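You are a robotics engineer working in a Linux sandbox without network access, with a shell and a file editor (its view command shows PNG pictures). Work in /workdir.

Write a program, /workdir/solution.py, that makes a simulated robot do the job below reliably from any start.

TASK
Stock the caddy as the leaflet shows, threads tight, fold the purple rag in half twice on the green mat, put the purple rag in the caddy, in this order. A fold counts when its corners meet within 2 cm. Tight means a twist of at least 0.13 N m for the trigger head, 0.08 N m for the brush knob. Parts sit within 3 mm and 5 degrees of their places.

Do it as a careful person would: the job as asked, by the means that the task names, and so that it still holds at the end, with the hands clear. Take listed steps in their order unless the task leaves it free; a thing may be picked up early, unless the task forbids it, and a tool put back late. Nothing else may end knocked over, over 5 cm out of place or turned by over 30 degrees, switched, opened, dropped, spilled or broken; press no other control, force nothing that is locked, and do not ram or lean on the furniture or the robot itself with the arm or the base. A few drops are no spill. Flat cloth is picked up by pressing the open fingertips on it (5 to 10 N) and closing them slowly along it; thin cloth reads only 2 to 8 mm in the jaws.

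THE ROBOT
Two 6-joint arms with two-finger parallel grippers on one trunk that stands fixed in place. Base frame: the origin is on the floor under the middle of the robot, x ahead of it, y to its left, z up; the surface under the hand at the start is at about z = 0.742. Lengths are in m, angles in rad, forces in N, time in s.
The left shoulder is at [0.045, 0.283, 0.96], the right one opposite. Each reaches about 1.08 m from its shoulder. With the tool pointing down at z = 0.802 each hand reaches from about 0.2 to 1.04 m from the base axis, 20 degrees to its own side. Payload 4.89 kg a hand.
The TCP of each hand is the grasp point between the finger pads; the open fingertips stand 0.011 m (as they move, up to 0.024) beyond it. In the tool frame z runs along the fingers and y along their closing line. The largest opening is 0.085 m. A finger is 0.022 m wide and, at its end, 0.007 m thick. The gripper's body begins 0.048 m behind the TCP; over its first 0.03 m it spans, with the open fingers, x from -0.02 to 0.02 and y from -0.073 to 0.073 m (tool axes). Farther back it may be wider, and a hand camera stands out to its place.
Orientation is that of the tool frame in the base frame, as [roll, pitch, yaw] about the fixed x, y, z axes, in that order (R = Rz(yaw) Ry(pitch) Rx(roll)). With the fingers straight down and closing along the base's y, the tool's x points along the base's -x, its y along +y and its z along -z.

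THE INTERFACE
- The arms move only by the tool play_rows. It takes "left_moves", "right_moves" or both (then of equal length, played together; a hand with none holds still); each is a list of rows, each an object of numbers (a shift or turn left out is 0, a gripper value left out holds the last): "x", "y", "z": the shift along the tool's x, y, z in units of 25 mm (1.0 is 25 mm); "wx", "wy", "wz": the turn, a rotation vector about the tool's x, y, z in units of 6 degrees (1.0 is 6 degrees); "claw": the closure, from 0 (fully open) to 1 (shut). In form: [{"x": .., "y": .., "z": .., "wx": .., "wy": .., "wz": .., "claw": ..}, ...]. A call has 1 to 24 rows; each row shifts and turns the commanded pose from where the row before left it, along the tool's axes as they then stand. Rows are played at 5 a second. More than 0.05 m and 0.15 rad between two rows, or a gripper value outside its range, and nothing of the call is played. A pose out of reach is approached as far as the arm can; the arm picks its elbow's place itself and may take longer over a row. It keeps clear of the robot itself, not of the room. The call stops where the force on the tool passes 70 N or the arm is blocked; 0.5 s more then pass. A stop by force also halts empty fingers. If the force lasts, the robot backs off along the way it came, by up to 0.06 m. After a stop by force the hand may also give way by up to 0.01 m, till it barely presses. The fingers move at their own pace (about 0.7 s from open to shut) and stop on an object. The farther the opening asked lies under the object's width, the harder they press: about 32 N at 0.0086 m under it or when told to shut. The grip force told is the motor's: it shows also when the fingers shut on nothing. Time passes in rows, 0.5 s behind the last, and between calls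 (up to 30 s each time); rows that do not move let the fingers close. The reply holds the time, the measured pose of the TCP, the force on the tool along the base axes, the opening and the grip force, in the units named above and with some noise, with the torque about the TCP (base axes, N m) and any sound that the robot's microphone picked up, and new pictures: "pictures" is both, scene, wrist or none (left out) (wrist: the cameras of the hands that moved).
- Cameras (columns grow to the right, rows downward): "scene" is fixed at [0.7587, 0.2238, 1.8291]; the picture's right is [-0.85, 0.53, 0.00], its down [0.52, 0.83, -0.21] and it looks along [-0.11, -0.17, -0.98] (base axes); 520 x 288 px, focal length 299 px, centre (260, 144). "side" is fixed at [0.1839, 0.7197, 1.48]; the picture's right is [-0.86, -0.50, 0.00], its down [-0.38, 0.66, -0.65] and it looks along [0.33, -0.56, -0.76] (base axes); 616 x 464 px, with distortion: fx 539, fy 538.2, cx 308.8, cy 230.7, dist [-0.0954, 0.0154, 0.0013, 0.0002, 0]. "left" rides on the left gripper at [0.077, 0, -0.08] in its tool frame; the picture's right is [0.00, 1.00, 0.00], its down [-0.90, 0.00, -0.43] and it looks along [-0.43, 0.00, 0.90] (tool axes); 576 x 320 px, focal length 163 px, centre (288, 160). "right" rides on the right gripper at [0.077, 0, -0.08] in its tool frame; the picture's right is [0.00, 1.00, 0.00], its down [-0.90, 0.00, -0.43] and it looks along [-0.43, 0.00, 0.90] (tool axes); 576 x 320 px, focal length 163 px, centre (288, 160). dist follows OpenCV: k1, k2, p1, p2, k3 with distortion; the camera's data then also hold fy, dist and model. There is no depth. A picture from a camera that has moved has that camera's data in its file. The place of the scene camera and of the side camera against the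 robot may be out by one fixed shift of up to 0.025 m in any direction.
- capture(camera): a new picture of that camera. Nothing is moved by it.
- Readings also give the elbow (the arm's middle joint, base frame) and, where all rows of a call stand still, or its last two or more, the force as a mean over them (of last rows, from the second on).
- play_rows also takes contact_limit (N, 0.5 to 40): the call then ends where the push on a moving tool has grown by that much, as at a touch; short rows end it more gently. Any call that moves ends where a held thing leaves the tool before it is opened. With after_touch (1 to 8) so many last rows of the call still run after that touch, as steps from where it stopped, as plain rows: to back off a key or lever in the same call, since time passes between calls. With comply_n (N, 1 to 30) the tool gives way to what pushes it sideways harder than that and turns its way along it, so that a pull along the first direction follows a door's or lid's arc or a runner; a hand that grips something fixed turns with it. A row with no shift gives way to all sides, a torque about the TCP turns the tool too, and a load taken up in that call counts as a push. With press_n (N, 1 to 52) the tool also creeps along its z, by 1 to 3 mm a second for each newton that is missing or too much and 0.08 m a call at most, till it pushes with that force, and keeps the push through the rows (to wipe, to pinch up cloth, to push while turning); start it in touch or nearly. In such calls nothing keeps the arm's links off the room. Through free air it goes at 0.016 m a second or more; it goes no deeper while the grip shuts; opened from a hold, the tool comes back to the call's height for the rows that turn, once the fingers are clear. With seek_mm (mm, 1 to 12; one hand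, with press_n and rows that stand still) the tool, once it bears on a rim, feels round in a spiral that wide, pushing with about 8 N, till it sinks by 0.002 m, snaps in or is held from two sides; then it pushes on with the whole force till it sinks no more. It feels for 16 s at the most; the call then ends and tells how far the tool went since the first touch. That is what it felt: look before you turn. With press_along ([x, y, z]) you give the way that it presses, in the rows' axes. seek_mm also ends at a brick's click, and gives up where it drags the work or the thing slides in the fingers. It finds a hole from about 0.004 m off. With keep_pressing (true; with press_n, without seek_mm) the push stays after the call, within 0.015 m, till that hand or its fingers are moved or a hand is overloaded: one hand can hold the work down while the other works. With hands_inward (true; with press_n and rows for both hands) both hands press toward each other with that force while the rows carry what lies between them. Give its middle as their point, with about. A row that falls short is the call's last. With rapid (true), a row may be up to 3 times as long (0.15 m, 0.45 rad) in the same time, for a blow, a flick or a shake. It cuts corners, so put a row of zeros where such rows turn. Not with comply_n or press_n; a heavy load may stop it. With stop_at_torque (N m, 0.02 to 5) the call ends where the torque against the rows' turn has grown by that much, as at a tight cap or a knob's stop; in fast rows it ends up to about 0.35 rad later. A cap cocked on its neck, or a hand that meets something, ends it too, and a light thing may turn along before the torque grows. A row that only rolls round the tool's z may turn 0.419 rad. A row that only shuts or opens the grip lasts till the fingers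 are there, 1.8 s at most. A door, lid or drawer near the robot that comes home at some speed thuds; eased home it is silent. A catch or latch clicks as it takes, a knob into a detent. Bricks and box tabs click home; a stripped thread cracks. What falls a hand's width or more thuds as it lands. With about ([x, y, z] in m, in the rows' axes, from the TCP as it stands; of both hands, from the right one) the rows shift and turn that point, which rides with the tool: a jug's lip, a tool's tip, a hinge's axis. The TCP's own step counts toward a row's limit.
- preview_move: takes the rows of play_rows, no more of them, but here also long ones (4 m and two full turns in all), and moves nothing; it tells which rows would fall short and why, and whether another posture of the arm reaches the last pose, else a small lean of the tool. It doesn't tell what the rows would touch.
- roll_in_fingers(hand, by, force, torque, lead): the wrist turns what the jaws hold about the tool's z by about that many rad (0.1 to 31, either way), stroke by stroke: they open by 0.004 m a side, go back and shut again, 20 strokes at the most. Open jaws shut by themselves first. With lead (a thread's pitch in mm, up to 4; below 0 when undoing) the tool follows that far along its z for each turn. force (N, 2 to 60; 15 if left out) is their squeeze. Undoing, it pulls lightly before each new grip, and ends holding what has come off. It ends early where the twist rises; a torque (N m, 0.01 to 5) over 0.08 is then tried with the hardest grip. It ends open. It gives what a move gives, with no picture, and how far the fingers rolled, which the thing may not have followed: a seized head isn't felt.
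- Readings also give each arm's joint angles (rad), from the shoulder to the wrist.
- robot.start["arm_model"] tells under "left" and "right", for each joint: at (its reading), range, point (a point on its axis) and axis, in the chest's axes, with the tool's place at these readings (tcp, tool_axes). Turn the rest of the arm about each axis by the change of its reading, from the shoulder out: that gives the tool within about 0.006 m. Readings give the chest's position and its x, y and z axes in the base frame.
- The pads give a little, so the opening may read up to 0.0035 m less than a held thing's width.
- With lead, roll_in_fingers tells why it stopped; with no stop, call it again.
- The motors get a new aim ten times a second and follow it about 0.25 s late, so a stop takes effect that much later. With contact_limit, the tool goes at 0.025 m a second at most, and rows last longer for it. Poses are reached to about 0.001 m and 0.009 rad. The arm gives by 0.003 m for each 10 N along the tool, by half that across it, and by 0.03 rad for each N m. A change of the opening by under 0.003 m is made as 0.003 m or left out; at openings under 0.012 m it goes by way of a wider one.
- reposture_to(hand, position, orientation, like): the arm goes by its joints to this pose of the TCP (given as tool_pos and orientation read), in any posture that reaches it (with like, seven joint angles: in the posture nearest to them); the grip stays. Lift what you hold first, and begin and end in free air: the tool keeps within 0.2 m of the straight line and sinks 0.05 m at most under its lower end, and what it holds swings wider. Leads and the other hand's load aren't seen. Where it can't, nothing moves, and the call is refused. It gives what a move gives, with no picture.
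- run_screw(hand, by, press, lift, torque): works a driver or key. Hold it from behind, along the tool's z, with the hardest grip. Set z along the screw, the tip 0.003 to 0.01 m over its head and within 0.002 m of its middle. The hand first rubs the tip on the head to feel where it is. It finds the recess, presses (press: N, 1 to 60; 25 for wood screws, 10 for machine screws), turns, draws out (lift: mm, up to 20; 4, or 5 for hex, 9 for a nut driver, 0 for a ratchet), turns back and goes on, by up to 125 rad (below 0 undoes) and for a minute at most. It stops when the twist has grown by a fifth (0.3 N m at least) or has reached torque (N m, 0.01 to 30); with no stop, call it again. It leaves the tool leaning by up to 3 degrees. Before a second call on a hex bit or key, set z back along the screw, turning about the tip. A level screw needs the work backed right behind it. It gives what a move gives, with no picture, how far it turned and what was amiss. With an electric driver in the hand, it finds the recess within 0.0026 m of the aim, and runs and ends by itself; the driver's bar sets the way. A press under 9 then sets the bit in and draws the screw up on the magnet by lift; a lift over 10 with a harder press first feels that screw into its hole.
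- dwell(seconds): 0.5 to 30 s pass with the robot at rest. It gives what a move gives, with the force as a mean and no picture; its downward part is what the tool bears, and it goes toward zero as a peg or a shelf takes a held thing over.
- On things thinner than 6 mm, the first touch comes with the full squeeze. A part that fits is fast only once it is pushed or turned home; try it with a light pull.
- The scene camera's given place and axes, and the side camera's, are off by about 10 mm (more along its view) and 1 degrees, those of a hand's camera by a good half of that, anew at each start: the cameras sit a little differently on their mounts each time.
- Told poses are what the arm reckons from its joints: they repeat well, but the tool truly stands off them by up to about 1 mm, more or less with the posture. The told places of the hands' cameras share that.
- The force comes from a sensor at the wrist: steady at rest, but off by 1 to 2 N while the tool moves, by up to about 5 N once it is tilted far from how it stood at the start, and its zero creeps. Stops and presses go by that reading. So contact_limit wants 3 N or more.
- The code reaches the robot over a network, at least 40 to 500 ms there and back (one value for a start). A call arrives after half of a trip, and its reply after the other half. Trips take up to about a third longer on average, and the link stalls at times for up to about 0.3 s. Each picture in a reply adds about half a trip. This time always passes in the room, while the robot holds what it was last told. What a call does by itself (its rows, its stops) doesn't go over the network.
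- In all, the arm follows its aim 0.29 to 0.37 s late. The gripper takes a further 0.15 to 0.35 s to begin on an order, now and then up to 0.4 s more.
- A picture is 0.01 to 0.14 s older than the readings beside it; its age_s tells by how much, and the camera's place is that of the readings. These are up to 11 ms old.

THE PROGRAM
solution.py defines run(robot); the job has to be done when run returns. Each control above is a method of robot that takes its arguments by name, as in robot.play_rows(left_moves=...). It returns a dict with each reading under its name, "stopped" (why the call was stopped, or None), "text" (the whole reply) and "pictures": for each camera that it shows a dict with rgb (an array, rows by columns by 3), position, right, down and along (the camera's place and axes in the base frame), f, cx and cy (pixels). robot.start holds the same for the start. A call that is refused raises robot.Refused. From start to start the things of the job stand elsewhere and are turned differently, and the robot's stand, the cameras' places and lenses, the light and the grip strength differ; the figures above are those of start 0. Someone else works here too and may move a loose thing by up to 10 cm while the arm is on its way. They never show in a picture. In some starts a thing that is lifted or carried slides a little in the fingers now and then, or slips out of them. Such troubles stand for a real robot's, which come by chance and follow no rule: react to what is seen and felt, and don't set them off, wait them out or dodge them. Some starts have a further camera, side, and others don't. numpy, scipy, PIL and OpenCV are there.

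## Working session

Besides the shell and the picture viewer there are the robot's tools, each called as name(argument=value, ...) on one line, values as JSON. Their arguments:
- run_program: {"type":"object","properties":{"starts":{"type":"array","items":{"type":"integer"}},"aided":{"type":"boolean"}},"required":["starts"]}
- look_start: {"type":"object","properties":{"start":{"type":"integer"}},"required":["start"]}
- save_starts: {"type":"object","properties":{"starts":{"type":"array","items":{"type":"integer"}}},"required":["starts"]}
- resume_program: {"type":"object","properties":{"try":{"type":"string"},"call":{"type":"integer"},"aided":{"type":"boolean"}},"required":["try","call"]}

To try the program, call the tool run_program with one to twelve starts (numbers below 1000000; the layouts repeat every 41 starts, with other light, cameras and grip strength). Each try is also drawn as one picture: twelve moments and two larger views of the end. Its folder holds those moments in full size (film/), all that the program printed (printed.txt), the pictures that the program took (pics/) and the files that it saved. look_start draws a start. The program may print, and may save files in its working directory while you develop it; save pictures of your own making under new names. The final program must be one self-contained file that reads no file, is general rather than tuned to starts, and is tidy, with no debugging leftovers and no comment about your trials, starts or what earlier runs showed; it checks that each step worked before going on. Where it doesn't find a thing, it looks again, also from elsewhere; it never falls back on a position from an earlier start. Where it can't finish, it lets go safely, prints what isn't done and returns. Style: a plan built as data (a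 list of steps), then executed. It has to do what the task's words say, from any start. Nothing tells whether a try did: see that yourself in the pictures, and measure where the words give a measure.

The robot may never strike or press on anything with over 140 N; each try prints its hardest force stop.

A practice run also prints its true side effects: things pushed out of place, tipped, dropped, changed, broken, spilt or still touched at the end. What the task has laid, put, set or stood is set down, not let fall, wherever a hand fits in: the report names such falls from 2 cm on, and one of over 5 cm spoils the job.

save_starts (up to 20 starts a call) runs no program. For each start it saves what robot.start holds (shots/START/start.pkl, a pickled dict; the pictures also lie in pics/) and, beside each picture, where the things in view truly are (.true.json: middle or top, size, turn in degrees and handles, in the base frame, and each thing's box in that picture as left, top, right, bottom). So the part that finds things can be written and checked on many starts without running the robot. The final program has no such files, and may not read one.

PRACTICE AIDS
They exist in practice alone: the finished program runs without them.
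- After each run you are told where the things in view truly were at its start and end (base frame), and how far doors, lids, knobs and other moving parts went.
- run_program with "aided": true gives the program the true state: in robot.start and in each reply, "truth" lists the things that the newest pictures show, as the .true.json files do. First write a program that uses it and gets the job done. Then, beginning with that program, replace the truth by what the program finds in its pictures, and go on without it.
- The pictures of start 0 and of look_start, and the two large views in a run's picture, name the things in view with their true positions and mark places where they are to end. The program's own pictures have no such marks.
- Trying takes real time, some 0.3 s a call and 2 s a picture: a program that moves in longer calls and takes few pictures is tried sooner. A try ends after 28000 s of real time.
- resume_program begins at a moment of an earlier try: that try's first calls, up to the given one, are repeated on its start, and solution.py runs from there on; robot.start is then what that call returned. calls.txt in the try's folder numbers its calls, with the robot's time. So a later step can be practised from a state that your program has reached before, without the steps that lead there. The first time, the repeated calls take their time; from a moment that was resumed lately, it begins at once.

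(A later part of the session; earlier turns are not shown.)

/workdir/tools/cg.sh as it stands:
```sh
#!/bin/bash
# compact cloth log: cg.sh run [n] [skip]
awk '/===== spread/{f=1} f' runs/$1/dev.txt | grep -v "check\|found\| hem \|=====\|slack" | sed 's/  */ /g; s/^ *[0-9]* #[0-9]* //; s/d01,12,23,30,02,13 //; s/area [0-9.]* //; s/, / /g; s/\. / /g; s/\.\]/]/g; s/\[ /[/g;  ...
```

```bash
cd /workdir; cat src/70_cloth.py
```

```text
# ---------------------------------------------------------------- handling cloth

FINGERTIPS = 0.024
LEANS = np.radians(sorted(range(-30, 31, 5), key=abs))
HALF_TURNS = (0.0, math.pi)
ANY_TURN = (*HALF_TURNS, math.pi / 2, -math.pi / 2)


def tips(point, facing, wrist=UP):
    """The pose of the fingertips at a point, with the camera looking along facing and the wrist in this direction from them."""
    return Pose(point, swing(UP, unit(wrist)) @ fingers_down(bearing(facing)))


def scooped(pose, wide, opening):
    """The pose of a tipped hand once its fingers have closed from wide to this opening.

    The upper finger stays where it presses on the cloth, and the lower one sweeps in along the mat, so that it gets every layer.
    """
    slope = pose.R[2, 1]
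    lower = -np.sign(round(slope, 2))
    steeper = math.asin(abs(slope) * (wide + FINGER) / (max(opening, 0.02) + FINGER)) - math.asin(abs(slope))
    R = turn(steeper * unit(np.cross(UP, lower * pose.R[:, 1]))) @ pose.R
    before, now = ([0, -lower * (width + FINGER) / 2, finger_reach(width)] for width in (wide, max(opening, 0.009)))
    return Pose(pose(before) - R @ now, R)


@dataclass
class Gesture:
    """A way for the fingertips of one hand, as tool poses, and how awkward it is.

    All along it the hand is turned about the fingers by the same twist.
    """
    cost: float
    arm: Arm
    twist: float
    poses: list


class ClothRoom(Room):
    """The room round the hands once nothing stands on the mat but the known things, and the rag as last seen."""

    def __init__(self, bench):
        super().__init__(bench)
        self.rag = bench.rag
        self.clutter = self.clutter[MAT.depth(self.mat.local(self.clutter) * [1, 1, 0]) > 0.015]

    def fits(self, arm, pose, opening):
        lowest = min(pose(solid.vertices)[:, 2].min() for solid in gripper_shape(opening).solids[4:])
        if not (arm.kin.reaches(pose, 0.012) and self.admits(arm, pose, 0.03) and lowest > TABLE + 0.025):
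            return False
        known, clutter = self.gaps(pose.raised(0.005), opening)
        return known.min() > 0.004 and clutter.min() > 0

    def poised(self, arm, tip, opening, earlier, scoops):
        """The tool with its fingertips at this pose, leaning about the closing line as little as reach and room allow: (lean, pose).

        Leaning fingers take the cloth with their lower corner, so the first of the earlier leans tells where they hold it.
        """
        for lean in LEANS:
            corner = np.clip(0.04 * (*earlier, lean)[0], -0.009, 0.009)
            pose = tip @ Pose(R=turn([0, lean, 0])) @ Pose([corner, 0, -FINGERTIPS])
            if self.fits(arm, pose, opening) and (not scoops or self.fits(arm, scooped(pose, opening, 0.012), 0.012)):
                return lean, pose
        return math.inf, None

    def gestures(self, arm, way, opening, twists=HALF_TURNS, layers=0):
        """The gestures by which this arm can go this way; with layers, it begins by taking so many at the rag's edge."""
        found = []
        for twist in twists:
            first, *further = (tip @ Pose(R=yawed(twist)) for tip in way)
            leans, poses = [], []
            for tip in (self.rag.bite(first, opening, layers) if layers else first, *further):
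                lean, pose = self.poised(arm, tip, opening, leans, layers > 1 and not poses)
                if not pose or poses and abs(arm.kin.solve(pose)[1] - arm.kin.solve(poses[-1])[1]) > math.pi:
                    break
                leans.append(lean), poses.append(pose)
            else:
                cost = 2 * abs(leans[0]) + np.abs(leans).max() + 0.15 * (twist != 0) + 0.4 * abs(math.sin(twist))
                found.append(Gesture(cost, arm, twist, poses))
        return found

    def together(self, ways, opening, twists=HALF_TURNS, layers=0):
        """The easiest gestures for these ways, one for each arm, that keep the hands apart; None if there are none."""
        def apart(a, b):
            hand = gripper_shape(opening)
            return all(hand.depth(p.local(q(hand.surface[::3]))).min() > 0.03 for p, q in zip(a.poses, b.poses))

        choices = itertools.product(*(self.gestures(arm, way, opening, twists, layers) for arm, way in ways.items()))
        choices = sorted(choices, key=awkwardness)
        return next((choice for choice in choices if len(choice) == 1 or apart(*choice)), None)


def awkwardness(gestures):
    return sum(gesture.cost for gesture in gestures) if gestures else math.inf


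def perform(body, gestures, first=0, last=None, step=0.02):
    """Go through a stretch of these gestures together."""
    if not body.move({gesture.arm: gesture.poses[first:last] for gesture in gestures}, step=step):
        raise Trouble(f"a hand was stopped with the rag ({body.readings['stopped']})")


def gather(arm, goal, force, scoops=False):
    """Come down at this pose, press the open fingertips on the cloth, and close them slowly along it."""
    wide = arm.opening
    arm.move(goal.raised(0.024), goal.raised(finger_reach(wide) - FINGERTIPS - 0.007), step=0.004, contact_limit=4)
    for _ in range(3):
        openings = [*np.linspace(arm.opening, 0, 2 + int(arm.opening / 0.0055)), 0, 0]
        start, *poses = (scooped(goal, wide, opening) if scoops else goal for opening in openings)
        rows = [dict(row, claw=float(1 - opening / FULL_OPENING)) for row, opening in zip(arm.rows(poses, start), openings[1:])]
        if arm.play([{"x": 0.0}] * 2 + rows, press_n=force, press_along=(-arm.pose.R[2]).tolist()):
            break
    trace("pinch", arm, goal)  #D


def pinch(body, gestures, opening, force=7, least=0.0012, middle=None, scoops=False):
    """Take the cloth where these gestures begin; given the rag's middle, fingers that miss try again farther in."""
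    goals, claw = {gesture.arm: gesture.poses[0] for gesture in gestures}, 1 - opening / FULL_OPENING
    body.park(*(arm for arm in body.arms if arm not in goals))
    body.play({arm: [{"claw": claw}] for arm in goals})
    body.travel({arm: goal.raised(0.028) for arm, goal in goals.items()})
    for arm, goal in goals.items():
        gather(arm, goal, force, scoops)
        if arm.opening < least and middle is not None:
            inward = unit(goal.R[:, 1] * [1, 1, 0]) * np.sign(goal.local(middle)[1])
            goal = goal.turned(swing(goal.R[:, 1], unit(goal.R[:, 1] * [1, 1, 0])), goal.p).shifted(0.017 * inward)
            arm.move(arm.pose.raised(0.028), goal.raised(0.028))
            arm.set_opening(opening)
            gather(arm, goal, force + 3)
        if arm.opening < least:
            release(body, list(goals), opening)
            raise Trouble(f"the {arm.side} hand didn't get hold of the rag")
        arm.load = Load("rag", 0.0006)


def release(body, arms, opening):
    """Open these hands, and draw the fingers back along themselves."""
    for arm in arms:
        arm.load = None
    body.play({arm: [{"claw": 1 - opening / FULL_OPENING}] for arm in arms})
    body.move({arm: [arm.kin.pulled_in(arm.pose.shifted(-0.05 * arm.pose.axis))] for arm in arms}, step=0.015)


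def pat(bench, edge, side):
    """Press down the rag's corner that faces these directions, where a hand can get at it."""
    body, way = bench.body, [tips(bench.rag.corner(edge, side) - 0.015 * (edge + side) + 0.01 * UP, -side)]
    room = ClothRoom(bench)
    for gesture in min((room.together({arm: way}, 0.0, ANY_TURN) for arm in body.arms), key=awkwardness) or ():
        arm, goal = gesture.arm, gesture.poses[0]
        body.park(body.other(arm))
        arm.set_opening(0)
        arm.travel(goal.raised(0.035))
        arm.move(goal.raised(-0.004), step=0.004, contact_limit=5)
        arm.move(goal.raised(0.05), step=0.015)
        arm.look(); trace("patted")  #D


def laying(place, side):
    """The way of the hand that holds the hanging rag by its left (side 1) or right (-1) corner, and lays it down along a place's x."""
    return [place @ tips(np.array([ahead, 0.125 * side, height]), -(side or 1) * LEFT)
            for ahead, height in ((-0.155, 0.31), (-0.175, 0.275), (-0.135, 0.25), (-0.007, 0.131), (0.12, 0.012))]


def drape(bench, arm):
    """Lay the rag out on the mat from wherever one hand holds it; a second hand lets go first."""
    body, other = bench.body, bench.body.other(arm)
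    if other.load:
        release(body, [other], 0.03)
    if arm.pose.p[2] > TABLE + 0.07:
        body.park(other)
        way = laying(work_place(bench), 0)
        gestures = ClothRoom(bench).together({arm: [way[0].raised(0.06), *way[2:]]}, 0.035, ANY_TURN)
        if gestures:
            arm.travel(gestures[0].poses[0])
            perform(body, gestures)
        else:
            arm.move(arm.pose.at_height(TABLE + 0.04), step=0.005, contact_limit=5)
    release(body, [arm], 0.035)


def work_place(bench):
    """The place and turn on the mat at which the rag is easiest to lay out and to fold."""
    room, body, (width, length) = ClothRoom(bench), bench.body, RAG_SIDES
    rated = [(9.0, bench.mat.shifted(-0.28 * LEFT))]
    for yaw, aside in itertools.product(np.radians([0, 15, 28]), np.arange(-0.28, -0.03, 0.02)):
        if yaw and min(cost for cost, _ in rated) < 0.3 + yaw:
            break
        nearest = min(-0.003, MAT.vertices[:, 0].min() + 0.012 + (length * math.cos(yaw) + width * math.sin(yaw)) / 2)
        place = bench.mat @ Pose([max(nearest, min(0.64 - bench.mat.p[0], 0.018)), aside, 0], yawed(yaw))
        flat, halved = (Outline.planned(place @ Pose(AHEAD * (part - length) / 2), part + 0.016, width) for part in (length, length / 2))
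        free = np.linalg.norm(np.maximum(abs(place.local(room.known))[:, :2] - [length / 2, width / 2], 0), axis=1).min()
        if free > 0.02 and MAT.depth(bench.mat.local(flat.points)).max() < 0.005:
            cost = awkwardness(room.together({body.left: laying(place, 1)[::2], body.right: laying(place, -1)[::2]}, 0.035))
            for fold, room.rag in ((FIRST_FOLD, flat), (SECOND_FOLD, halved)):
                cost += awkwardness(fold.choose(room, body, -place.R[:, 0])[0])
            rated.append((cost + 0.005 / free + 0.2 * abs(place.p[1]) + yaw / 2, place))
    return min(rated, key=lambda item: item[0])[1]


def lies_folded(bench, rag, times, slack=0.0):
    """Whether the rag lies flat on the mat or, if it has been folded so many times, with its layers edge on edge."""
    if times > len(bench.folds) or MAT.depth(bench.mat.local(rag.points)).max() > 0.018 + slack:
        return False
    if not times:
        return any(rag.measures(AHEAD, size, 0.014 + slack, np.array([0.014, 0.014]) + slack) for size in (RAG_SIDES, RAG_SIDES[::-1]))
    toward, size = bench.folds[times - 1]
    return rag.measures(toward, size, 0.01 + slack, np.array([0.0065, 0.011]) + slack)


class RagStep:
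    """A step with the rag; after a trouble it begins with empty hands, and with the caddy seen afresh."""

    def recover(self, bench):
        free_hands(bench)
        bench.see_caddy(bench.things[caddy].middle)


class Spread(RagStep):
    """Lay the rag out flat: take both ends of one side, let it hang, pull that side taut, and draw it down over the mat."""
    opening, least = 0.047, 2.2

    def __str__(self):
        return "spread the rag on the mat"

    def do(self, bench):
        rag = look_at_rag(bench)
        for _ in range(3):
            folds, bench.folds = [toward for toward, _ in bench.folds], []
            room = ClothRoom(bench)
            if lies_folded(bench, rag, 0) and FIRST_FOLD.choose(room, bench.body, -AHEAD)[0]:
                return
            place = work_place(bench)
            hems = sorted((hem for hem in rag.hems() if hem[0] > self.least and len(folds) < 2), key=lambda hem: -hem[0])
            gestures = self.choose(bench, room, hems[:5], place)
            trace("spread", place.p, place.yaw, gestures)  #D
            if gestures:
                self.lay_out(bench, gestures, rag, place.R[:, 1])
            elif not (hems and self.draw_near(bench, room, rag, bench.mat([-0.13, bench.mat.local(place.p)[1] - 0.03, 0]))):
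                self.shake_out(bench, room, rag, sum(folds, np.zeros(3)))
            bench.rag = Outline.planned(place, *RAG_SIDES[::-1])
            rag = look_at_rag(bench)
        if not lies_folded(bench, rag, 0):
            raise Trouble("the rag doesn't lie flat")

    def choose(self, bench, room, hems, place):
        """The gestures for the likeliest side that both hands can get at; grips that were tried before count against it."""
        rated, left = [], place.R[:, 1]
        for likelihood, ends in hems:
            ends.sort(key=lambda end: -end[0] @ (LEFT + 0.3 * AHEAD))
            ways = {}
            for arm, side, (point, along) in zip(bench.body.arms, (1, -1), ends):
                lay = laying(place, side)
                hang = lay[0].shifted(-side * 0.025 * left)
                halfway = tips((point + hang.p) / 2 + 0.07 * UP, along - 1.05 * side * left)
                ways[arm] = [tips(point, along), tips(point + 0.05 * UP, along), halfway, hang, *lay]
            gestures = room.together(ways, self.opening, ANY_TURN, 1)
            tried = sum(norm(miss.p - point) < 0.04 for miss in bench.misses for point, _ in ends)
            rated += [(likelihood - 0.4 * awkwardness(gestures) - 0.2 * tried, gestures)] if gestures else []
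            trace("   hem %.2f" % likelihood, ends[0][0][:2], ends[1][0][:2], awkwardness(gestures), tried)  #D
        rating, gestures = max(rated, key=lambda item: item[0], default=(0, None))
        return gestures if rating > self.least else None

    def lay_out(self, bench, gestures, rag, left):
        body = bench.body
        bench.misses += [gesture.poses[0] for gesture in gestures]
        pinch(body, gestures, self.opening, middle=rag.middle)
        perform(body, gestures, 1, 2)
        perform(body, gestures, 2, 4, step=0.03)
        body.play({arm: [{"x": 0.0}] * 3 for arm in body.arms})
        body.move({arm: [arm.pose.shifted(side * 0.06 * left)] for arm, side in zip(body.arms, (1, -1))}, step=0.004, contact_limit=3)
        for gesture, side in zip(gestures, (1, -1)):
            slack = (gesture.arm.pose.p - gesture.poses[4].p) @ left - side * 0.003
            gesture.poses = [gesture.arm.kin.pulled_in(pose.shifted(slack * left)) for pose in gesture.poses]
            trace("   slack", round(slack * 1000))  #D
        perform(body, gestures, 5)
        release(body, body.arms, 0.034)

    def draw_near(self, bench, room, rag, goal):
        """Slide a rag that lies on the mat far from the goal there, by its nearer half; tells whether it did."""
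        start = rag.middle + 0.025 * unit(goal - rag.middle)
        if norm(start - goal) < 0.11 or floor_under(start, bench.others()) > TABLE:
            return False
        way = [tips(point, np.cross(UP, goal - start)) for point in (start, start + 0.015 * UP, goal + 0.012 * UP)]
        gestures = min((room.together({arm: way}, 0.05, ANY_TURN) for arm in bench.body.arms), key=awkwardness)
        if gestures:
            pinch(bench.body, gestures, 0.05, middle=rag.middle)
            perform(bench.body, gestures, 1)
            release(bench.body, [gestures[0].arm], 0.05)
        return bool(gestures)

    def shake_out(self, bench, room, rag, open_side):
        """Lift the rag by its top layer, near a corner and toward the open side of any folds, and lay it down anew."""
        random, points = np.random.default_rng(len(bench.misses)), rag.points[::8] - rag.middle
        for point in sorted(points, key=lambda point: random.normal(0, 0.015) - norm(point) - point @ open_side):
            inward = -unit(point)
            point = rag.middle + point + 0.04 * inward
            way = [tips(point * [1, 1, 0] + UP * (floor_under(point, bench.others()) + height), inward) for height in (0, 0.06, 0.15)]
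            gestures = min((room.together({arm: way}, self.opening, ANY_TURN) for arm in bench.body.arms), key=awkwardness)
            if gestures:
                bench.misses.append(gestures[0].poses[0])
                pinch(bench.body, gestures, self.opening, middle=rag.middle)
                perform(bench.body, gestures, 1)
                return drape(bench, gestures[0].arm)
        raise Trouble("no hand can get at the rag")


@dataclass
class Fold(RagStep):
    """A fold in half: the first by both hands toward the robot, the second by one hand across it.

    The fingers take the edge this far from its free corner, with one of them just outside it. They let go short of the
    other edge and a little above it, since the cloth unrolls from them.
    """
    number: int
    opening: float
    inset: float
    short: float
    above: float
    let_go: float

    def __str__(self):
        return f"fold the rag the {('first', 'second')[self.number - 1]} time"

    @property
    def scoops(self):
        return self.number > 1

    def arc(self, rag, toward, side, lean):
        """The way of the fingertips along this side of the rag, from one edge over to the other."""
        taken = self.opening - 0.011 if self.scoops else self.opening / 2 - 0.0045
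        start, end = (rag.corner(edge, side) - edge * inside - side * self.inset for edge, inside in ((-toward, taken), (toward, self.short)))
        return [tips(start + (end - start) * (1 - math.cos(math.pi * t)) / 2 + UP * (0.085 * math.sin(math.pi * t) + self.above * t),
                     -side, UP + toward * math.tan(lean * t)) for t in np.linspace(0, 1, 13)]

    def choose(self, room, body, front):
        """The easiest gestures for this fold, its direction, and the side at which each hand works."""
        rated, rag, left = [], room.rag, np.cross(room.rag.axis(front), UP)
        if self.number == 1:
            options = [(toward, {body.left: np.cross(toward, UP), body.right: np.cross(UP, toward)}, 1 - toward @ front)
                       for toward in rag.axes if toward @ front > 0.5]
        else:
            options = [(toward, {arm: rag.axis(front)}, 0.3 * (toward @ left < 0) + 0.05 * (arm is body.left))
                       for toward in (left, -left) for arm in body.arms]
        for lean, (toward, sides, extra) in itertools.product((0.6, 0.45, 0.3), options):
            extra += 0.6 - lean
            if all(cost > extra for cost, *_ in rated):
                ways = {arm: self.arc(rag, toward, side, lean) for arm, side in sides.items()}
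                gestures = room.together(ways, self.opening, layers=self.number)
                rated.append((awkwardness(gestures) + extra, gestures, toward, sides))
        return min(rated, key=lambda item: item[0])[1:]

    def dragged(self, bench, rag, toward, sides):
        """How far the pinch has dragged the corners that the hands aim at, as seen from the way there."""
        now, across, drags = rag_outline(bench, [arm.look() for arm in sides], LAYER * self.number), np.cross(UP, toward), []
        for side in sides.values():
            before = rag.corner(toward, side)
            near = now.points[np.linalg.norm(now.points - before, axis=1) < 0.06] if now else []
            drags.append(Outline(near).corner(toward, side) - before if len(near) > 20 else -0.008 * toward)
            trace("drag", drags[-1] @ toward, drags[-1] @ across, before + drags[-1])  #D
        aside = across * np.clip(np.mean(drags, 0) @ across, -0.015, 0.015)
        return [toward * np.clip(drag @ toward, -0.03, 0.01) + aside for drag in drags]

    def do(self, bench):
        """Fold; after a trouble the fingers take another bite."""
        more = 0.006 * (bench.troubles[str(self)] % 2)
        replace(self, opening=self.opening + more, short=self.short + more).fold(bench)

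    def fold(self, bench):
        body, rag = bench.body, look_at_rag(bench, self.number)
        if not lies_folded(bench, rag, self.number - 1, slack=0.006):
            raise Undone("the rag no longer lies ready")
        gestures, toward, sides = self.choose(ClothRoom(bench), body, bench.folds[0][0] if self.number > 1 else -AHEAD)
        trace("fold", toward, gestures)  #D
        if not gestures:
            raise Undone("the hands can't get at the rag's edge")
        bench.folds[self.number - 1:] = [(toward, rag.spans(toward).mean(1) * [0.5, 1])]
        pinch(body, gestures, self.opening, scoops=self.scoops)
        perform(body, gestures, 1, 7)
        for gesture, drag in zip(gestures, self.dragged(bench, rag, toward, sides)):
            gesture.poses[7:] = [pose.shifted(drag * min(1.0, (i + 1) / 4)) for i, pose in enumerate(gesture.poses[7:])]
        perform(body, gestures, 7)
        release(body, list(sides), self.let_go)
        bench.rag = Outline(rag.points + toward * RAG_SIDES.mean() / 4)
        if not lies_folded(bench, look_at_rag(bench, 2 ** self.number), self.number, slack=0.0007 * bench.troubles[str(self)]):
            raise Undone("the corners don't meet")
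        if self.number > 1:
            pat(bench, toward, *sides.values())


FIRST_FOLD = Fold(1, opening=0.04, inset=0.012, short=0.033, above=0.014, let_go=0.025)
SECOND_FOLD = Fold(2, opening=0.047, inset=0.045, short=0.043, above=0.022, let_go=0.025)


@dataclass
class Stow(RagStep):
    """Carry the folded rag by its four corners, and lay it in the tray, which has this middle and size in the caddy.

    The open fingers stand on the mat on both sides of the corners, this far from their tips, so that they get every layer.
    """
    middle: tuple
    size: tuple
    depth: float

    def __str__(self):
        return "put the rag in the caddy"

    def ways(self, bench, rag, quarter):
        """The ways to take the rag up and to lay it down, turned so that its corners face this quarter of the tray."""
        front, edge = (rag.axis(toward) for toward, _ in bench.folds)
        outward, box = unit(front + edge), bench.things[caddy].pose
        start = rag.corner(edge, front) - self.depth * outward
        taking = [tips(start - back * outward + height * UP, outward) for back, height in ((0, 0), (0.035, 0.12), (0.08, 0.23))]
        turned = heading(box.yaw + (quarter + 0.5) * math.pi / 2)
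        end = box(self.middle) + yawed(bearing(turned) - bearing(outward)) @ (start - rag.middle) - 0.006 * turned
        laying_in = [tips(end - back * turned + height * UP, turned) for back, height in ((0.14, 0.24), (0.14, 0.17), (0.1, 0.115), (0, 0.014))]
        return taking, laying_in

    def choose(self, bench, rag):
        room, rated = ClothRoom(bench), []
        for arm, quarter, twist in itertools.product(bench.body.arms, range(4), HALF_TURNS):
            taking, laying_in = self.ways(bench, rag, quarter)
            gestures = room.gestures(arm, taking, FULL_OPENING, [twist]) + room.gestures(arm, laying_in, 0.055, [twist])
            if len(gestures) == 2:
                rolls = [arm.kin.solve(gesture.poses[0])[1] for gesture in gestures]
                gap = min(next(room.gaps(pose, 0.055)).min() for pose in gestures[1].poses[:-1])
                rated.append((awkwardness(gestures) + 0.05 * abs(rolls[1] - rolls[0]) - 20 * gap, gestures))
        if not rated:
            raise Undone("no hand can carry the rag from there to the caddy")
        return min(rated, key=lambda item: item[0])[1]

    def holds_rag(self, bench):
        """Look into the caddy, and tell whether the rag lies folded in its tray."""
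        views = bench.see_caddy(bench.things[caddy].pose(self.middle))
        rag = rag_outline(bench, views, self.middle[2] + 3 * LAYER)
        bench.rag = rag or bench.rag
        trace("rag", rag)  #D
        inside = rag and (abs(bench.things[caddy].pose.local(rag.points) - self.middle)[:, :2] < np.array(self.size) / 2 + 0.006).all()
        return bool(inside) and rag.measures(AHEAD, [RAG_SIDES.mean() / 2] * 2, 0.04, (0.028, 0.028), 0.85)

    def do(self, bench):
        if self.holds_rag(bench):
            return
        body, rag = bench.body, look_at_rag(bench, 4)
        if not lies_folded(bench, rag, 2, slack=0.007):
            raise Undone("the rag no longer lies folded")
        taking, laying_in = self.choose(bench, rag)
        trace("stow", [taking, laying_in])  #D
        arm, known = taking.arm, bench.things[caddy].pose
        pinch(body, [taking], FULL_OPENING, least=0.004)
        perform(body, [taking], 1)
        arm.load.hang = 0.19
        arm.travel(arm.kin.pulled_in(arm.aloft(laying_in.poses[0])))
        if bench.caddy_moved(arm.look()):
            moved = bench.things[caddy].pose @ known.inverse()
            laying_in.poses = [arm.kin.pulled_in(moved @ pose) for pose in laying_in.poses]
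            arm.travel(arm.kin.pulled_in(arm.aloft(laying_in.poses[0])))
        perform(body, [laying_in])
        release(body, [arm], 0.055)
        if not self.holds_rag(bench):
            raise Trouble("the rag doesn't lie folded in the caddy")
        spin = yawed(laying_in.poses[-1].yaw - taking.poses[-1].yaw)
        pat(bench, *(bench.rag.axis(spin @ toward) for toward, _ in bench.folds))
```

```bash
cd /workdir; for s in 333 353 347; do echo "== $s"; tools/cg.sh 031_start$s 16; done; diff bak/src_029/70_cloth.py src/70_cloth.py | head -0; cat src/65_rag.py
```

```text
== 333
v11 rag [0.815 -0.165] open 0.37 top 54 [100 53 199 144 114 209] cz [2 38 2 2] | m [194 215 141 119] [276 292] 1.103 
v11 spread [0.75 -0.389] -0.00 NONE | pinch r w 10.5 dz 9.2
v13 rag [0.626 -0.393] open 0.43 top 51 [177 142 231 193 264 258] cz [2 27 3 2]
v15 rag [0.626 -0.394] open 0.43 top 51 [177 142 231 193 264 258] cz [2 27 3 2]
v15 spread [0.75 -0.389] -0.00 NONE | pinch r w 5.3 dz 2.9
v17 rag [0.754 -0.398] open 0.32 top 40 [15 100 188 267 93 278] cz [15 6 2 2] | m [297 258 82 124] [276 292] 0.852 
v17 spread [0.75 -0.389] -0.00 NONE | pinch r w 12.4 dz 11.1
v19 rag [0.651 -0.41 ] open 0.31 top 41 [16 67 187 258 80 243] cz [5 2 4 2]
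v21 rag [0.653 -0.408] open 0.31 top 41 [16 67 187 258 80 243] cz [5 2 4 2]
v21 TROUBLE the rag doesn't lie flat
v26 rag [0.653 -0.409] open 0.31 top 41 [16 67 187 258 80 243] cz [5 2 4 2]
v26 spread [0.75 -0.389] -0.00 NONE | pinch r w 8.1 dz 6.8
v28 rag [0.784 -0.412] open 0.3 top 39 [15 171 63 133 183 119] cz [24 15 11 3] | m [209 229 94 129] [276 292] 0.95 
v28 spread [0.75 -0.389] -0.00 NONE | pinch r w 6.5 dz 8.9
v30 rag [0.643 -0.42 ] open 0.3 top 35 [13 174 61 129 183 119] cz [29 20 6 4]
v32 rag [0.646 -0.419] open 0.3 top 35 [13 174 61 129 183 119] cz [29 20 6 4]
== 353
v11 rag [0.78 -0.087] open 0.42 top 51 [108 46 194 137 125 207] cz [2 17 2 2] | m [229 222 119 144] [276 292] 1.151 
v11 spread [0.659 -0.21] 0.00 left tw0 ln3 c0.0 at [0.816 0.002] right tw0 ln3 c0.0 at [0.706 -0.168] | pinch l w 4.1 dz 2.1 | pinch r w 5.3 dz 3.8
v13 rag [0.713 -0.178] open 0.49 top 25 [270 264 274 249 24 393] cz [6 14 7 5]
v15 rag [0.711 -0.179] open 0.49 top 25 [270 264 274 249 24 393] cz [6 14 7 5] | m [88 204 390 198] [276 292] 0.941 
v15 spread [0.659 -0.21] 0.00 left tw0 ln3 c0.0 at [0.78 -0.003] right tw0 ln3 c0.0 at [0.63 -0.189] | pinch l w 5.3 dz 3.7 | pinch r w 7.1 dz 4.3
v17 rag [0.687 -0.216] open 0.5 top 45 [270 249 276 252 31 376] cz [16 7 17 9] | m [51 267 279 279] [276 292] 0.871 
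v17 spread [0.659 -0.21] 0.00 left tw0 ln3 c0.0 at [0.79 -0.09] right tw0 ln3 c0.0 at [0.813 -0.312] | pinch l w 4.1 dz 4.1 | pinch r w 6.5 dz 7.7
v19 rag [0.683 -0.214] open 0.47 top 56 [267 255 274 254 23 372] cz [9 21 14 4] | m [44 252 272 264] [276 292] 0.918 
v19 TROUBLE the rag doesn't lie flat
v24 rag [0.687 -0.213] open 0.47 top 56 [267 255 274 254 23 372] cz [9 21 14 4] | m [46 244 274 267] [276 292] 0.928 
v24 spread [0.659 -0.21] 0.00 left tw0 ln3 c0.0 at [0.783 -0.096] right tw0 ln3 c0.0 at [0.791 -0.333] | pinch l w 9.5 dz 4.1 | pinch r w 5.3 dz 5.0
v26 rag [0.699 -0.203] open 0.49 top 66 [262 258 273 250 23 380] cz [8 42 14 6] | m [50 232 277 278] [276 292] 0.964 
v26 spread [0.659 -0.21] 0.00 left tw0 ln3 c0.0 at [0.794 -0.086] right tw0 ln3 c0.0 at [0.795 -0.327] | pinch l w 4.8 dz 4.4 | pinch r w 5.6 dz 4.4
v28 rag [0.693 -0.206] open 0.5 top 69 [259 265 273 252 23 383] cz [4 53 11 2] | m [52 238 276 268] [276 292] 0.973 
v28 spread [0.659 -0.21] 0.00 left tw0 ln3 c0.0 at [0.794 -0.087] right tw0 ln3 c0.0 at [0.796 -0.326] | pinch l w 4.8 dz 3.7 | pinch r w 3.6 dz 4.5
v30 rag [0.694 -0.209] open 0.51 top 72 [259 269 275 252 26 376] cz [3 58 10 2] | m [50 238 278 264] [276 292] 1.006 
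== 347
v11 rag [0.818 -0.068] open 0.37 top 54 [100 53 199 144 114 209] cz [2 38 2 2] | m [206 216 127 125] [276 292] 1.103 
v11 spread [0.709 -0.13] 0.00 NONE | pinch l w 8.7 dz 10.3
v13 rag [0.657 -0.142] open 0.46 top 53 [133 56 260 152 157 260] cz [2 24 2 2]
v15 spread [0.709 -0.13] 0.00 left tw0 ln3 c0.1 at [0.77 -0.09] right tw0 ln3 c0.0 at [0.623 -0.248] | pinch l w 6.4 dz 3.4 | pinch r w 5.5 dz 2.4
v17 rag [0.707 -0.128] open 0.99 top 10 [278 289 268 296 401 399] cz [2 2 10 2] | m [296 294 272 276] [276 292] 0.981 
v19 rag [0.706 -0.128] open 0.99 top 10 [278 289 268 296 401 399] cz [2 2 10 2] | m [296 294 270 278] [276 292] 0.982 
v19 fold [-1 0.006 0 ] left tw180 ln4 c0.2 at [0.841 -0.008] right tw0 ln4 c0.0 at [0.843 -0.254] | pinch l w 3.9 dz 3.0 | pinch r w 5.3 dz 3.4 | drag -14 -4 | drag -10 -4
v23 rag [0.645 -0.124] open 0.5 top 16 [277 8 271 14 274 274] cz [2 2 8 16] | m [148 148 278 278] [148 274] 0.98
v25 rag [0.646 -0.124] open 0.5 top 16 [277 8 271 14 274 274] cz [2 2 8 16] | m [150 148 276 278] [148 274] 0.976
v25 fold [0.013 1 -0 ] right tw0 ln7 c0.0 at [0.615 -0.249] | pinch r w 8.0 dz 4.5 | drag -2 2
v28 rag [0.644 -0.055] open 0.26 top 30 [22 13 5 8 13 14] cz [2 21 15 10] | m [140 136 148 150] [139 149] 0.984 | patted
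v31 rag [0.645 -0.056] open 0.26 top 30 [20 13 6 8 13 12] cz [2 18 15 10] | m [140 138 150 152] [139 149] 0.977 | pinch l w 8.7 dz 0.9
v34 rag [0.652 -0.055] open 0.24 top 37 [16 12 7 4 10 11] cz [2 15 11 6] | TRIAL V26 l w 8.7 8.7 | before 13 hang 22 after 12/16 [2 6 11 15] off -6 -6 span [122 134 148 150]
v36 rag [0.653 -0.055] open 0.24 top 37 [16 12 7 4 10 11] cz [2 15 11 6] | m [122 134 146 152] [139 149] 0.996 | pinch l w 10.8 dz 0.9
v39 rag [0.65 -0.057] open 0.24 top 39 [18 12 5 6 9 12] cz [2 13 9 5] | TRIAL V30 l w 10.8 10.8 | before 12 hang 26 after 15/19 [2 5 9 13] off -6 -3 span [118 130 143 153]
v42 rag [0.648 -0.053] open 0.24 top 39 [18 12 5 6 9 12] cz [2 13 9 5]


# ---------------------------------------------------------------- seeing the rag

RAG_SIDES = np.array([0.276, 0.292])
LAYER = 0.004
BITE_GAP, PRESSED_LAYER, FINGER = 0.0065, 0.0033, 0.007
AHEAD, LEFT = heading(0), heading(math.pi / 2)


class Outline:
    """An outline on the table, counter-clockwise, with the axes of the least rectangle round it."""

    def __init__(self, points, views=()):
        self.points, flat = points * [1, 1, 0] + UP * TABLE, points[:, :2].astype(np.float32)
        self.views, self.area = views, cv2.contourArea(flat)
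        middle, _, degrees = cv2.minAreaRect(flat)
        self.middle, self.axes = np.r_[middle, TABLE], [heading(math.radians(degrees + 90 * i)) for i in range(4)]

    @classmethod
    def planned(cls, place, length, width):
        corners = place(oblong(length, width, 0))
        return cls(np.vstack([np.linspace(a, b, 60, endpoint=False) for a, b in zip(corners, np.roll(corners, -1, 0))]))

    def axis(self, toward):
        return max(self.axes, key=lambda axis: axis @ toward)

    def corner(self, a, b):
        """Where the sides that face the directions a and b meet."""
        apex = self.points[(self.points @ (a + b)).argmax()]
        near = self.points[np.linalg.norm(self.points - apex, axis=1) < 0.025] - apex
        return apex + a * (near @ a).max() + b * (near @ b).max()

    def spans(self, toward):
        """Its length along the axis nearest to this direction, and across that, each at both ends."""
        a = self.axis(toward)
        b = np.cross(UP, a)
        return np.array([[(self.corner(u, side) - self.corner(-u, side)) @ u for side in (v, -v)] for u, v in ((a, b), (b, a))])

    def measures(self, toward, size, under, over, fill=0.93):
        """Whether it is a rectangle of this size, along this direction and across, within these bounds."""
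        spans = self.spans(toward)
        excess = spans - np.array(size)[:, None]
        trace("    measures", (spans * 1000).round().ravel(), (np.array(size) * 1000).round(), round(self.area / spans.mean(1).prod(), 3))  #D
        return (excess > -under).all() and (excess < np.array(over)[:, None]).all() and self.area > fill * spans.mean(1).prod()

    def bite(self, tip, opening, layers):
        """The upright fingertips, moved along their closing line till one stands outside the nearer edge, and tipped to bring it low."""
        local = tip.local(self.points)
        crossings = np.r_[local[abs(local[:, 0]) < 0.012, 1], 1.0]
        nearest = crossings[abs(crossings).argmin()]
        if abs(nearest) > opening:
            return tip
        outward = np.sign(nearest) * tip.R[:, 1]
        edge = (np.sign(nearest) * crossings[abs(crossings - nearest) < 0.012]).max()
        tipped = swing(UP, UP * (opening + FINGER) + outward * PRESSED_LAYER * layers)
        return Pose(tip.p + outward * (edge + BITE_GAP - opening / 2), tipped @ tip.R)

    def hems(self):
        """Stretches between two sharp corners that may be one side of the rag, likelier where the stripes run out across them.

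        Gives (likelihood, both ends); an end is a point a little inside the corner and the way in which the side leaves it.
        """
        def smooth(values, width):
            return ndimage.gaussian_filter1d(values, width, axis=0, mode="wrap")

        points = smooth(self.points, 1.5)
        steps = np.linalg.norm(points - np.roll(points, 1, 0), axis=1)
        ahead, behind = (unit(np.roll(points, -reach, 0) - points) for reach in (12, -12))
        sharp = np.arctan2(np.cross(ahead, behind)[:, 2], -(ahead * behind).sum(1))
        inward = np.cross(UP, unit(ahead - behind))
        shades = np.stack([sample(view.light, view.project(points + 0.01 * inward + LAYER * UP)) for view in self.views], 1)
        ripple = smooth(abs(smooth(shades, 1) - smooth(shades, 2)).mean(1), 5)
        striped = np.minimum(ripple / np.percentile(ripple, 75), 1)
        corners = np.flatnonzero((sharp == ndimage.maximum_filter1d(sharp, 21, mode="wrap")) & (sharp > 0.5))
        found = []
        for i, j in itertools.permutations(corners, 2):
            stretch = (i + np.arange(1, (j - i) % len(points))) % len(points)
            length, bends = steps[stretch].sum(), (sharp[np.intersect1d(stretch, corners)] ** 2).sum()
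            if 0.2 < length < 0.35 and norm(points[j] - points[i]) > 0.17:
                ends = [(points[k] + 0.022 * inward[k], unit(points[(k + way) % len(points)] - points[k])) for k, way in ((i, 22), (j, -22))]
                likelihood = np.minimum(sharp[[i, j]], 1.4).sum() + 2 * striped[stretch].mean() - 0.4 * bends - 12 * abs(length - 0.265)
                found.append((likelihood, ends))
        return found


def rag_outline(bench, views, height):
    """The outline of the largest purple patch, taken to lie at this height over the table; None if there is none."""
    plan = bench.mat(plan_grid(*[np.arange(low - 0.12, high, 0.002) for low, high in BENCH.T], height))
    for view, thing in itertools.product(views, bench.others()):
        view.labels[view.silhouette(thing.shape, thing.pose, 2) & ~view.mask("purple")] = UNSEEN
    mask = mostly(views, plan, lambda view: view.mask("purple")).astype(np.uint8)
    for operation in (cv2.MORPH_CLOSE, cv2.MORPH_OPEN):
        mask = cv2.morphologyEx(mask, operation, np.ones((3, 3)))
    contours = cv2.findContours(mask, cv2.RETR_EXTERNAL, cv2.CHAIN_APPROX_NONE)[0]
    outline = max((Outline(plan[contour[:, 0, 1], contour[:, 0, 0]], views) for contour in contours), key=lambda it: it.area, default=None)
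    return outline if outline and outline.area > 0.005 else None


def look_at_rag(bench, layers=1):
    """The rag's outline, seen by both hands from right above it; if it isn't there, the whole bench is searched."""
    for attempt in range(5):
        if bench.rag:
            middle, goals = bench.rag.middle, {}
            for arm, aside in zip(bench.body.arms, (0.13, -0.13)):
                goals[arm] = arm.kin.pulled_in(Pose(middle + LEFT * aside + UP * 0.29, fingers_down()), 0.015)
            bench.body.travel(goals)
            bench.rag = rag_outline(bench, [arm.look() for arm in bench.body.arms], LAYER * max(1, 0.7 * layers))
            trace("rag", bench.rag)  #D
            if bench.rag and norm(bench.rag.middle - middle) < 0.05:
                return bench.rag
        if not bench.rag:
            bench.rag = rag_outline(bench, bench.tour(-0.025 * (attempt % 3)), LAYER)
    raise Trouble("the rag is not to be found")
```

```bash
cd /workdir; diff bak/src_029/65_rag.py src/65_rag.py; diff bak/src_029/70_cloth.py src/70_cloth.py | grep -n "^<" | cut -c1-190 | head -70
```

```text
7c7
< BITE_GAP, BITE_DIP = 0.0065, 0.0035
---
> BITE_GAP, PRESSED_LAYER, FINGER = 0.0065, 0.0033, 0.007
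19a20,24
>     @classmethod
>     def planned(cls, place, length, width):
>         corners = place(oblong(length, width, 0))
>         return cls(np.vstack([np.linspace(a, b, 60, endpoint=False) for a, b in zip(corners, np.roll(corners, -1, 0))]))
> 
51c56,57
<         return Pose(tip.p + outward * (edge + BITE_GAP - opening / 2), swing(UP, UP * opening + outward * BITE_DIP * layers) @ tip.R)
---
>         tipped = swing(UP, UP * (opening + FINGER) + outward * PRESSED_LAYER * layers)
>         return Pose(tip.p + outward * (edge + BITE_GAP - opening / 2), tipped @ tip.R)
16:<     def poised(self, arm, tip, opening, earlier):
27:<             lowest = min(pose(solid.vertices)[:, 2].min() for solid in gripper_shape(opening).solids[4:])
28:<             if arm.kin.reaches(pose, 0.012) and self.admits(arm, pose, 0.03) and lowest > TABLE + 0.025:
29:<                 known, clutter = self.gaps(pose.raised(0.005), opening)
30:<                 if known.min() > 0.004 and clutter.min() > 0:
31:<                     return lean, pose
36:<                 lean, pose = self.poised(arm, tip, opening, leans)
40:< def gather(arm, goal, force):
44:<     arm.move(goal.raised(0.024), goal.raised(-0.008), step=0.004, contact_limit=4)
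49:<         openings = np.linspace(arm.opening, 0, 2 + int(arm.opening / 0.0055))[1:]
50:<         rows = [{"x": 0.0}] * 2 + [{"claw": float(1 - opening / FULL_OPENING)} for opening in (*openings, 0, 0)]
51:<         if arm.play(rows, press_n=force, press_along=(-arm.pose.R[2]).tolist()):
58:< def pinch(body, gestures, opening, force=7, least=0.0012, middle=None):
62:<         gather(arm, goal, force)
81:<     for yaw, aside in itertools.product(np.radians([0, 20, 40]), np.arange(-0.28, -0.03, 0.02)):
85:<         nearest = MAT.vertices[:, 0].min() + 0.012 + (length * math.cos(yaw) + width * math.sin(yaw)) / 2
86:<         place = bench.mat @ Pose([max(nearest, min(0.64 - bench.mat.p[0], 0.03)), aside, 0], yawed(yaw))
87:<         flat, halved = (Outline(place(oblong(share * length + 0.016, width, 0, ((share - 1) * length / 2, 0)))) for share in (1, 0.5))
93:<         if free > 0.02 and MAT.depth(bench.mat.local(flat.points)).max() < MM:
97:< def lies_folded(bench, rag, times):
101:<     if times > len(bench.folds) or MAT.depth(bench.mat.local(rag.points)).max() > 0.012:
105:<         return any(rag.measures(AHEAD, size, 0.014, (0.014, 0.014)) for size in (RAG_SIDES, RAG_SIDES[::-1]))
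109:<     return rag.measures(toward, size, 0.012, (0.011, 0.013))
113:<     opening = 0.045
117:<         rag, bench.folds = look_at_rag(bench), []
123:<             gestures = self.choose(bench, room, rag, place)
128:<             elif not self.draw_near(bench, room, rag, bench.mat([-0.13, bench.mat.local(place.p)[1] - 0.03, 0])):
129:<                 self.shake_out(bench, room, rag)
130:<             bench.rag = Outline(place(oblong(*RAG_SIDES, 0)))
136:<     def choose(self, bench, room, rag, place):
140:<         for likelihood, ends in sorted(rag.hems(), key=lambda hem: -hem[0])[:5]:
144:<         return gestures if rating > 2.2 else None
148:<     def shake_out(self, bench, room, rag):
149:<         """Lift the rag by one hand, near its edge, and lay it down anew."""
150:<         random = np.random.default_rng(len(bench.misses))
151:<         for point in sorted(rag.points[::15], key=lambda point: random.normal(0, 0.02) - norm(point - rag.middle)):
152:<             inward = unit(rag.middle - point)
153:<             point = (point + 0.025 * inward) * [1, 1, 0] + UP * floor_under(point, bench.others())
154:<             way = [tips(point + height * UP, inward) for height in (0, 0.06, 0.15)]
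155:<             gestures = min((room.together({arm: way}, self.opening, ANY_TURN, 1) for arm in bench.body.arms), key=awkwardness)
166:<     def spot(self, rag, edge, side, inside):
167:<         """A point by the corner between the edge and the side that face these directions."""
168:<         return rag.corner(edge, side) - edge * inside - side * self.inset
169:< 
170:<     def arc(self, start, end, toward, side, lean):
181:<                 ways = {arm: self.arc(self.spot(rag, -toward, side, 0.013), self.spot(rag, toward, side, self.short), toward, side, lean)
182:<                         for arm, side in sides.items()}
186:<             drags.append(Outline(near).corner(toward, side) - before if len(near) > 20 else -toward * self.opening / 2)
190:<         return [toward * np.clip(drag @ toward, -0.03, 0.005) + aside for drag in drags]
194:<         """Fold; after a trouble the fingers take a deeper bite."""
195:<         more = 0.007 * (bench.troubles[str(self)] % 3)
200:<         if not lies_folded(bench, rag, self.number - 1):
204:<         pinch(body, gestures, self.opening)
208:<         if not lies_folded(bench, look_at_rag(bench, 2 ** self.number), self.number):
209:<             raise Trouble("the corners don't meet")
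216:< FIRST_FOLD = Fold(1, opening=0.035, inset=0.012, short=0.03, above=0.014, let_go=0.025)
217:< SECOND_FOLD = Fold(2, opening=0.043, inset=0.05, short=0.035, above=0.022, let_go=0.025)
222:<     """Carry the folded rag by all its open edges, and lay it in the tray, which has this middle and size in the caddy."""
231:<     def ways(self, bench, rag, turned):
232:<         """The ways to take the rag up, and to lay it down with its open edges facing this direction."""
237:<         start = rag.corner(edge, front) - 0.03 * front - 0.026 * edge
238:<         taking = [tips(start - back * edge + height * UP, -front, UP + lean * edge) for back, height, lean in ((0, 0, 0), (0.03, 0.1, 0.21), (0.06, 0.19, 0.21))]
239:<         spin = swing(edge, turned) if edge @ turned > -0.99 else yawed(bearing(turned) - bearing(edge))
240:<         end = bench.things[caddy].pose(self.middle) + 0.037 * turned + 0.043 * spin @ front
241:<         laying_in = [Pose(end - back * turned + height * UP, spin @ taking[-1].R) for back, height in ((0.11, 0.19), (0.11, 0.125), (0.07, 0.09), (0, 0.016))]
250:<         for arm, quarter in itertools.product(bench.body.arms, range(4)):
251:<             turned = heading(bench.things[caddy].pose.yaw + quarter * math.pi / 2)
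252:<             taking, laying_in = self.ways(bench, rag, turned)
253:<             for twist in HALF_TURNS:
254:<                 gestures = room.gestures(arm, taking, 0.063, [twist], 4) + room.gestures(arm, laying_in, 0.05, [twist])
```

```bash
cd /workdir; for s in 358 337 340 341 348 355; do echo "== $s"; tools/cg.sh 031_start$s 60 | grep -v "TRIAL" | cut -c1-170 | awk '/ fold /{c++} c<1' | head -14; done
```

```text
== 358
v11 rag [0.688 0.021] open 0.46 top 53 [104 59 259 193 141 259] cz [2 25 2 3] | m [223 248 119 154] [276 292] 1.115 
v11 spread [0.619 -0.132] 0.00 left tw0 ln3 c0.0 at [0.788 0.072] right tw0 ln3 c0.0 at [0.657 -0.096] | pinch l w 6.8 dz 1.7 | pinch r w 7.9 dz 6.0
v13 rag [0.628 -0.125] open 0.98 top 21 [277 286 264 293 396 395] cz [4 13 5 5] | m [293 290 270 272] [276 292] 0.988 
v15 rag [0.628 -0.126] open 0.98 top 21 [277 286 264 293 396 395] cz [4 13 5 5] | m [294 288 270 274] [276 292] 0.984 
== 337
v11 rag [0.79 -0.038] open 0.37 top 54 [100 58 198 151 128 205] cz [2 34 2 2] | m [199 215 134 134] [276 292] 1.069 
v11 spread [0.708 -0.13] -0.00 left tw-90 ln15 c1.3 at [0.892 -0.033] right tw0 ln3 c0.0 at [0.737 -0.126] | pinch l w 7.6 dz 1.7 | pinch r w 6.7 dz 6.5
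v13 rag [0.714 -0.113] open 0.96 top 27 [276 279 229 280 391 360] cz [6 3 2 2] | m [295 280 243 276] [276 292] 1.025 
v13 spread [0.708 -0.13] -0.00 left tw0 ln3 c0.0 at [0.584 0.009] right tw0 ln3 c0.0 at [0.586 -0.231] | pinch l w 8.4 dz 1.9 | pinch r w 4.8 dz 2.2
v15 rag [0.712 -0.133] open 1.0 top 12 [275 291 276 293 402 400] cz [11 11 2 8] | m [298 296 278 276] [276 292] 0.988 
v17 rag [0.711 -0.133] open 1.0 top 12 [275 291 276 293 402 400] cz [11 11 2 8] | m [296 296 278 276] [276 292] 1.0 
== 340
v11 rag [0.612 -0.094] open 0.42 top 50 [95 79 253 184 126 261] cz [2 37 2 2] | m [188 248 149 129] [276 292] 1.104 
v11 spread [0.568 -0.15] 3.87e-05 left tw0 ln3 c0.0 at [0.739 -0.08 ] right tw0 ln3 c0.0 at [0.563 -0.191] | pinch l w 5.3 dz 2.4 | pinch r w 6.7 dz 6.7
v13 rag [0.571 -0.151] open 1.0 top 12 [278 290 272 296 403 400] cz [5 3 12 2] | m [298 294 277 280] [276 292] 0.98 
v15 rag [0.571 -0.151] open 1.0 top 12 [278 290 272 296 403 400] cz [5 3 12 2] | m [298 294 279 280] [276 292] 0.978 
== 341
v11 rag [0.615 -0.016] open 0.37 top 54 [100 53 200 144 113 211] cz [2 38 2 2] | m [140 124 216 197] [276 292] 1.077 
v11 spread [0.568 -0.16] 0.00 left tw0 ln3 c0.0 at [0.716 0.006] right tw0 ln3 c0.0 at [0.58 -0.106] | pinch l w 8.7 dz 1.8 | pinch r w 7.7 dz 5.6
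v13 rag [0.578 -0.157] open 1.0 top 12 [276 292 264 296 398 400] cz [6 3 9 2] | m [296 294 268 274] [276 292] 0.997 
v15 rag [0.578 -0.155] open 1.0 top 12 [276 292 264 296 398 400] cz [6 3 9 2] | m [296 294 270 278] [276 292] 0.987 
== 348
v11 rag [0.715 -0.017] open 0.37 top 54 [100 53 200 144 113 211] cz [2 38 2 2] | m [132 123 216 204] [276 292] 1.095 
v11 spread [0.64 -0.182] 0.00 left tw0 ln3 c0.0 at [0.816 0.005] right tw0 ln3 c0.0 at [0.681 -0.108] | pinch l w 8.4 dz 1.8 | pinch r w 6.7 dz 7.6
v13 rag [0.645 -0.179] open 0.89 top 33 [271 234 263 296 392 356] cz [5 2 6 2] | m [298 248 266 262] [276 292] 0.974 
v13 spread [0.64 -0.182] 0.00 left tw0 ln3 c0.0 at [0.512 -0.065] right tw0 ln3 c0.0 at [0.563 -0.288] | pinch l w 6.4 dz 1.8 | pinch r w 6.4 dz 1.9
v15 rag [0.645 -0.184] open 1.0 top 11 [276 294 276 294 404 402] cz [11 11 6 8] | m [298 298 276 277] [276 292] 0.996 
v17 rag [0.646 -0.184] open 1.0 top 11 [276 294 276 294 404 402] cz [11 11 6 8] | m [300 299 277 276] [276 292] 0.994 
== 355
v11 rag [0.717 -0.068] open 0.37 top 54 [100 53 200 144 113 211] cz [2 38 2 2] | m [208 216 125 123] [276 292] 1.118 
v11 spread [0.641 -0.21] 0.00 left tw0 ln3 c0.0 at [0.815 -0.044] right tw0 ln3 c0.0 at [0.679 -0.158] | pinch l w 10.8 dz 2.1 | pinch r w 6.5 dz 5.0
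v13 rag [0.631 -0.184] open 0.98 top 10 [275 294 270 296 409 395] cz [7 2 9 2] | m [299 295 272 278] [276 292] 0.974 
v15 rag [0.632 -0.184] open 0.98 top 10 [275 294 270 296 409 395] cz [7 2 9 2] | m [300 296 271 278] [276 292] 0.974 
```

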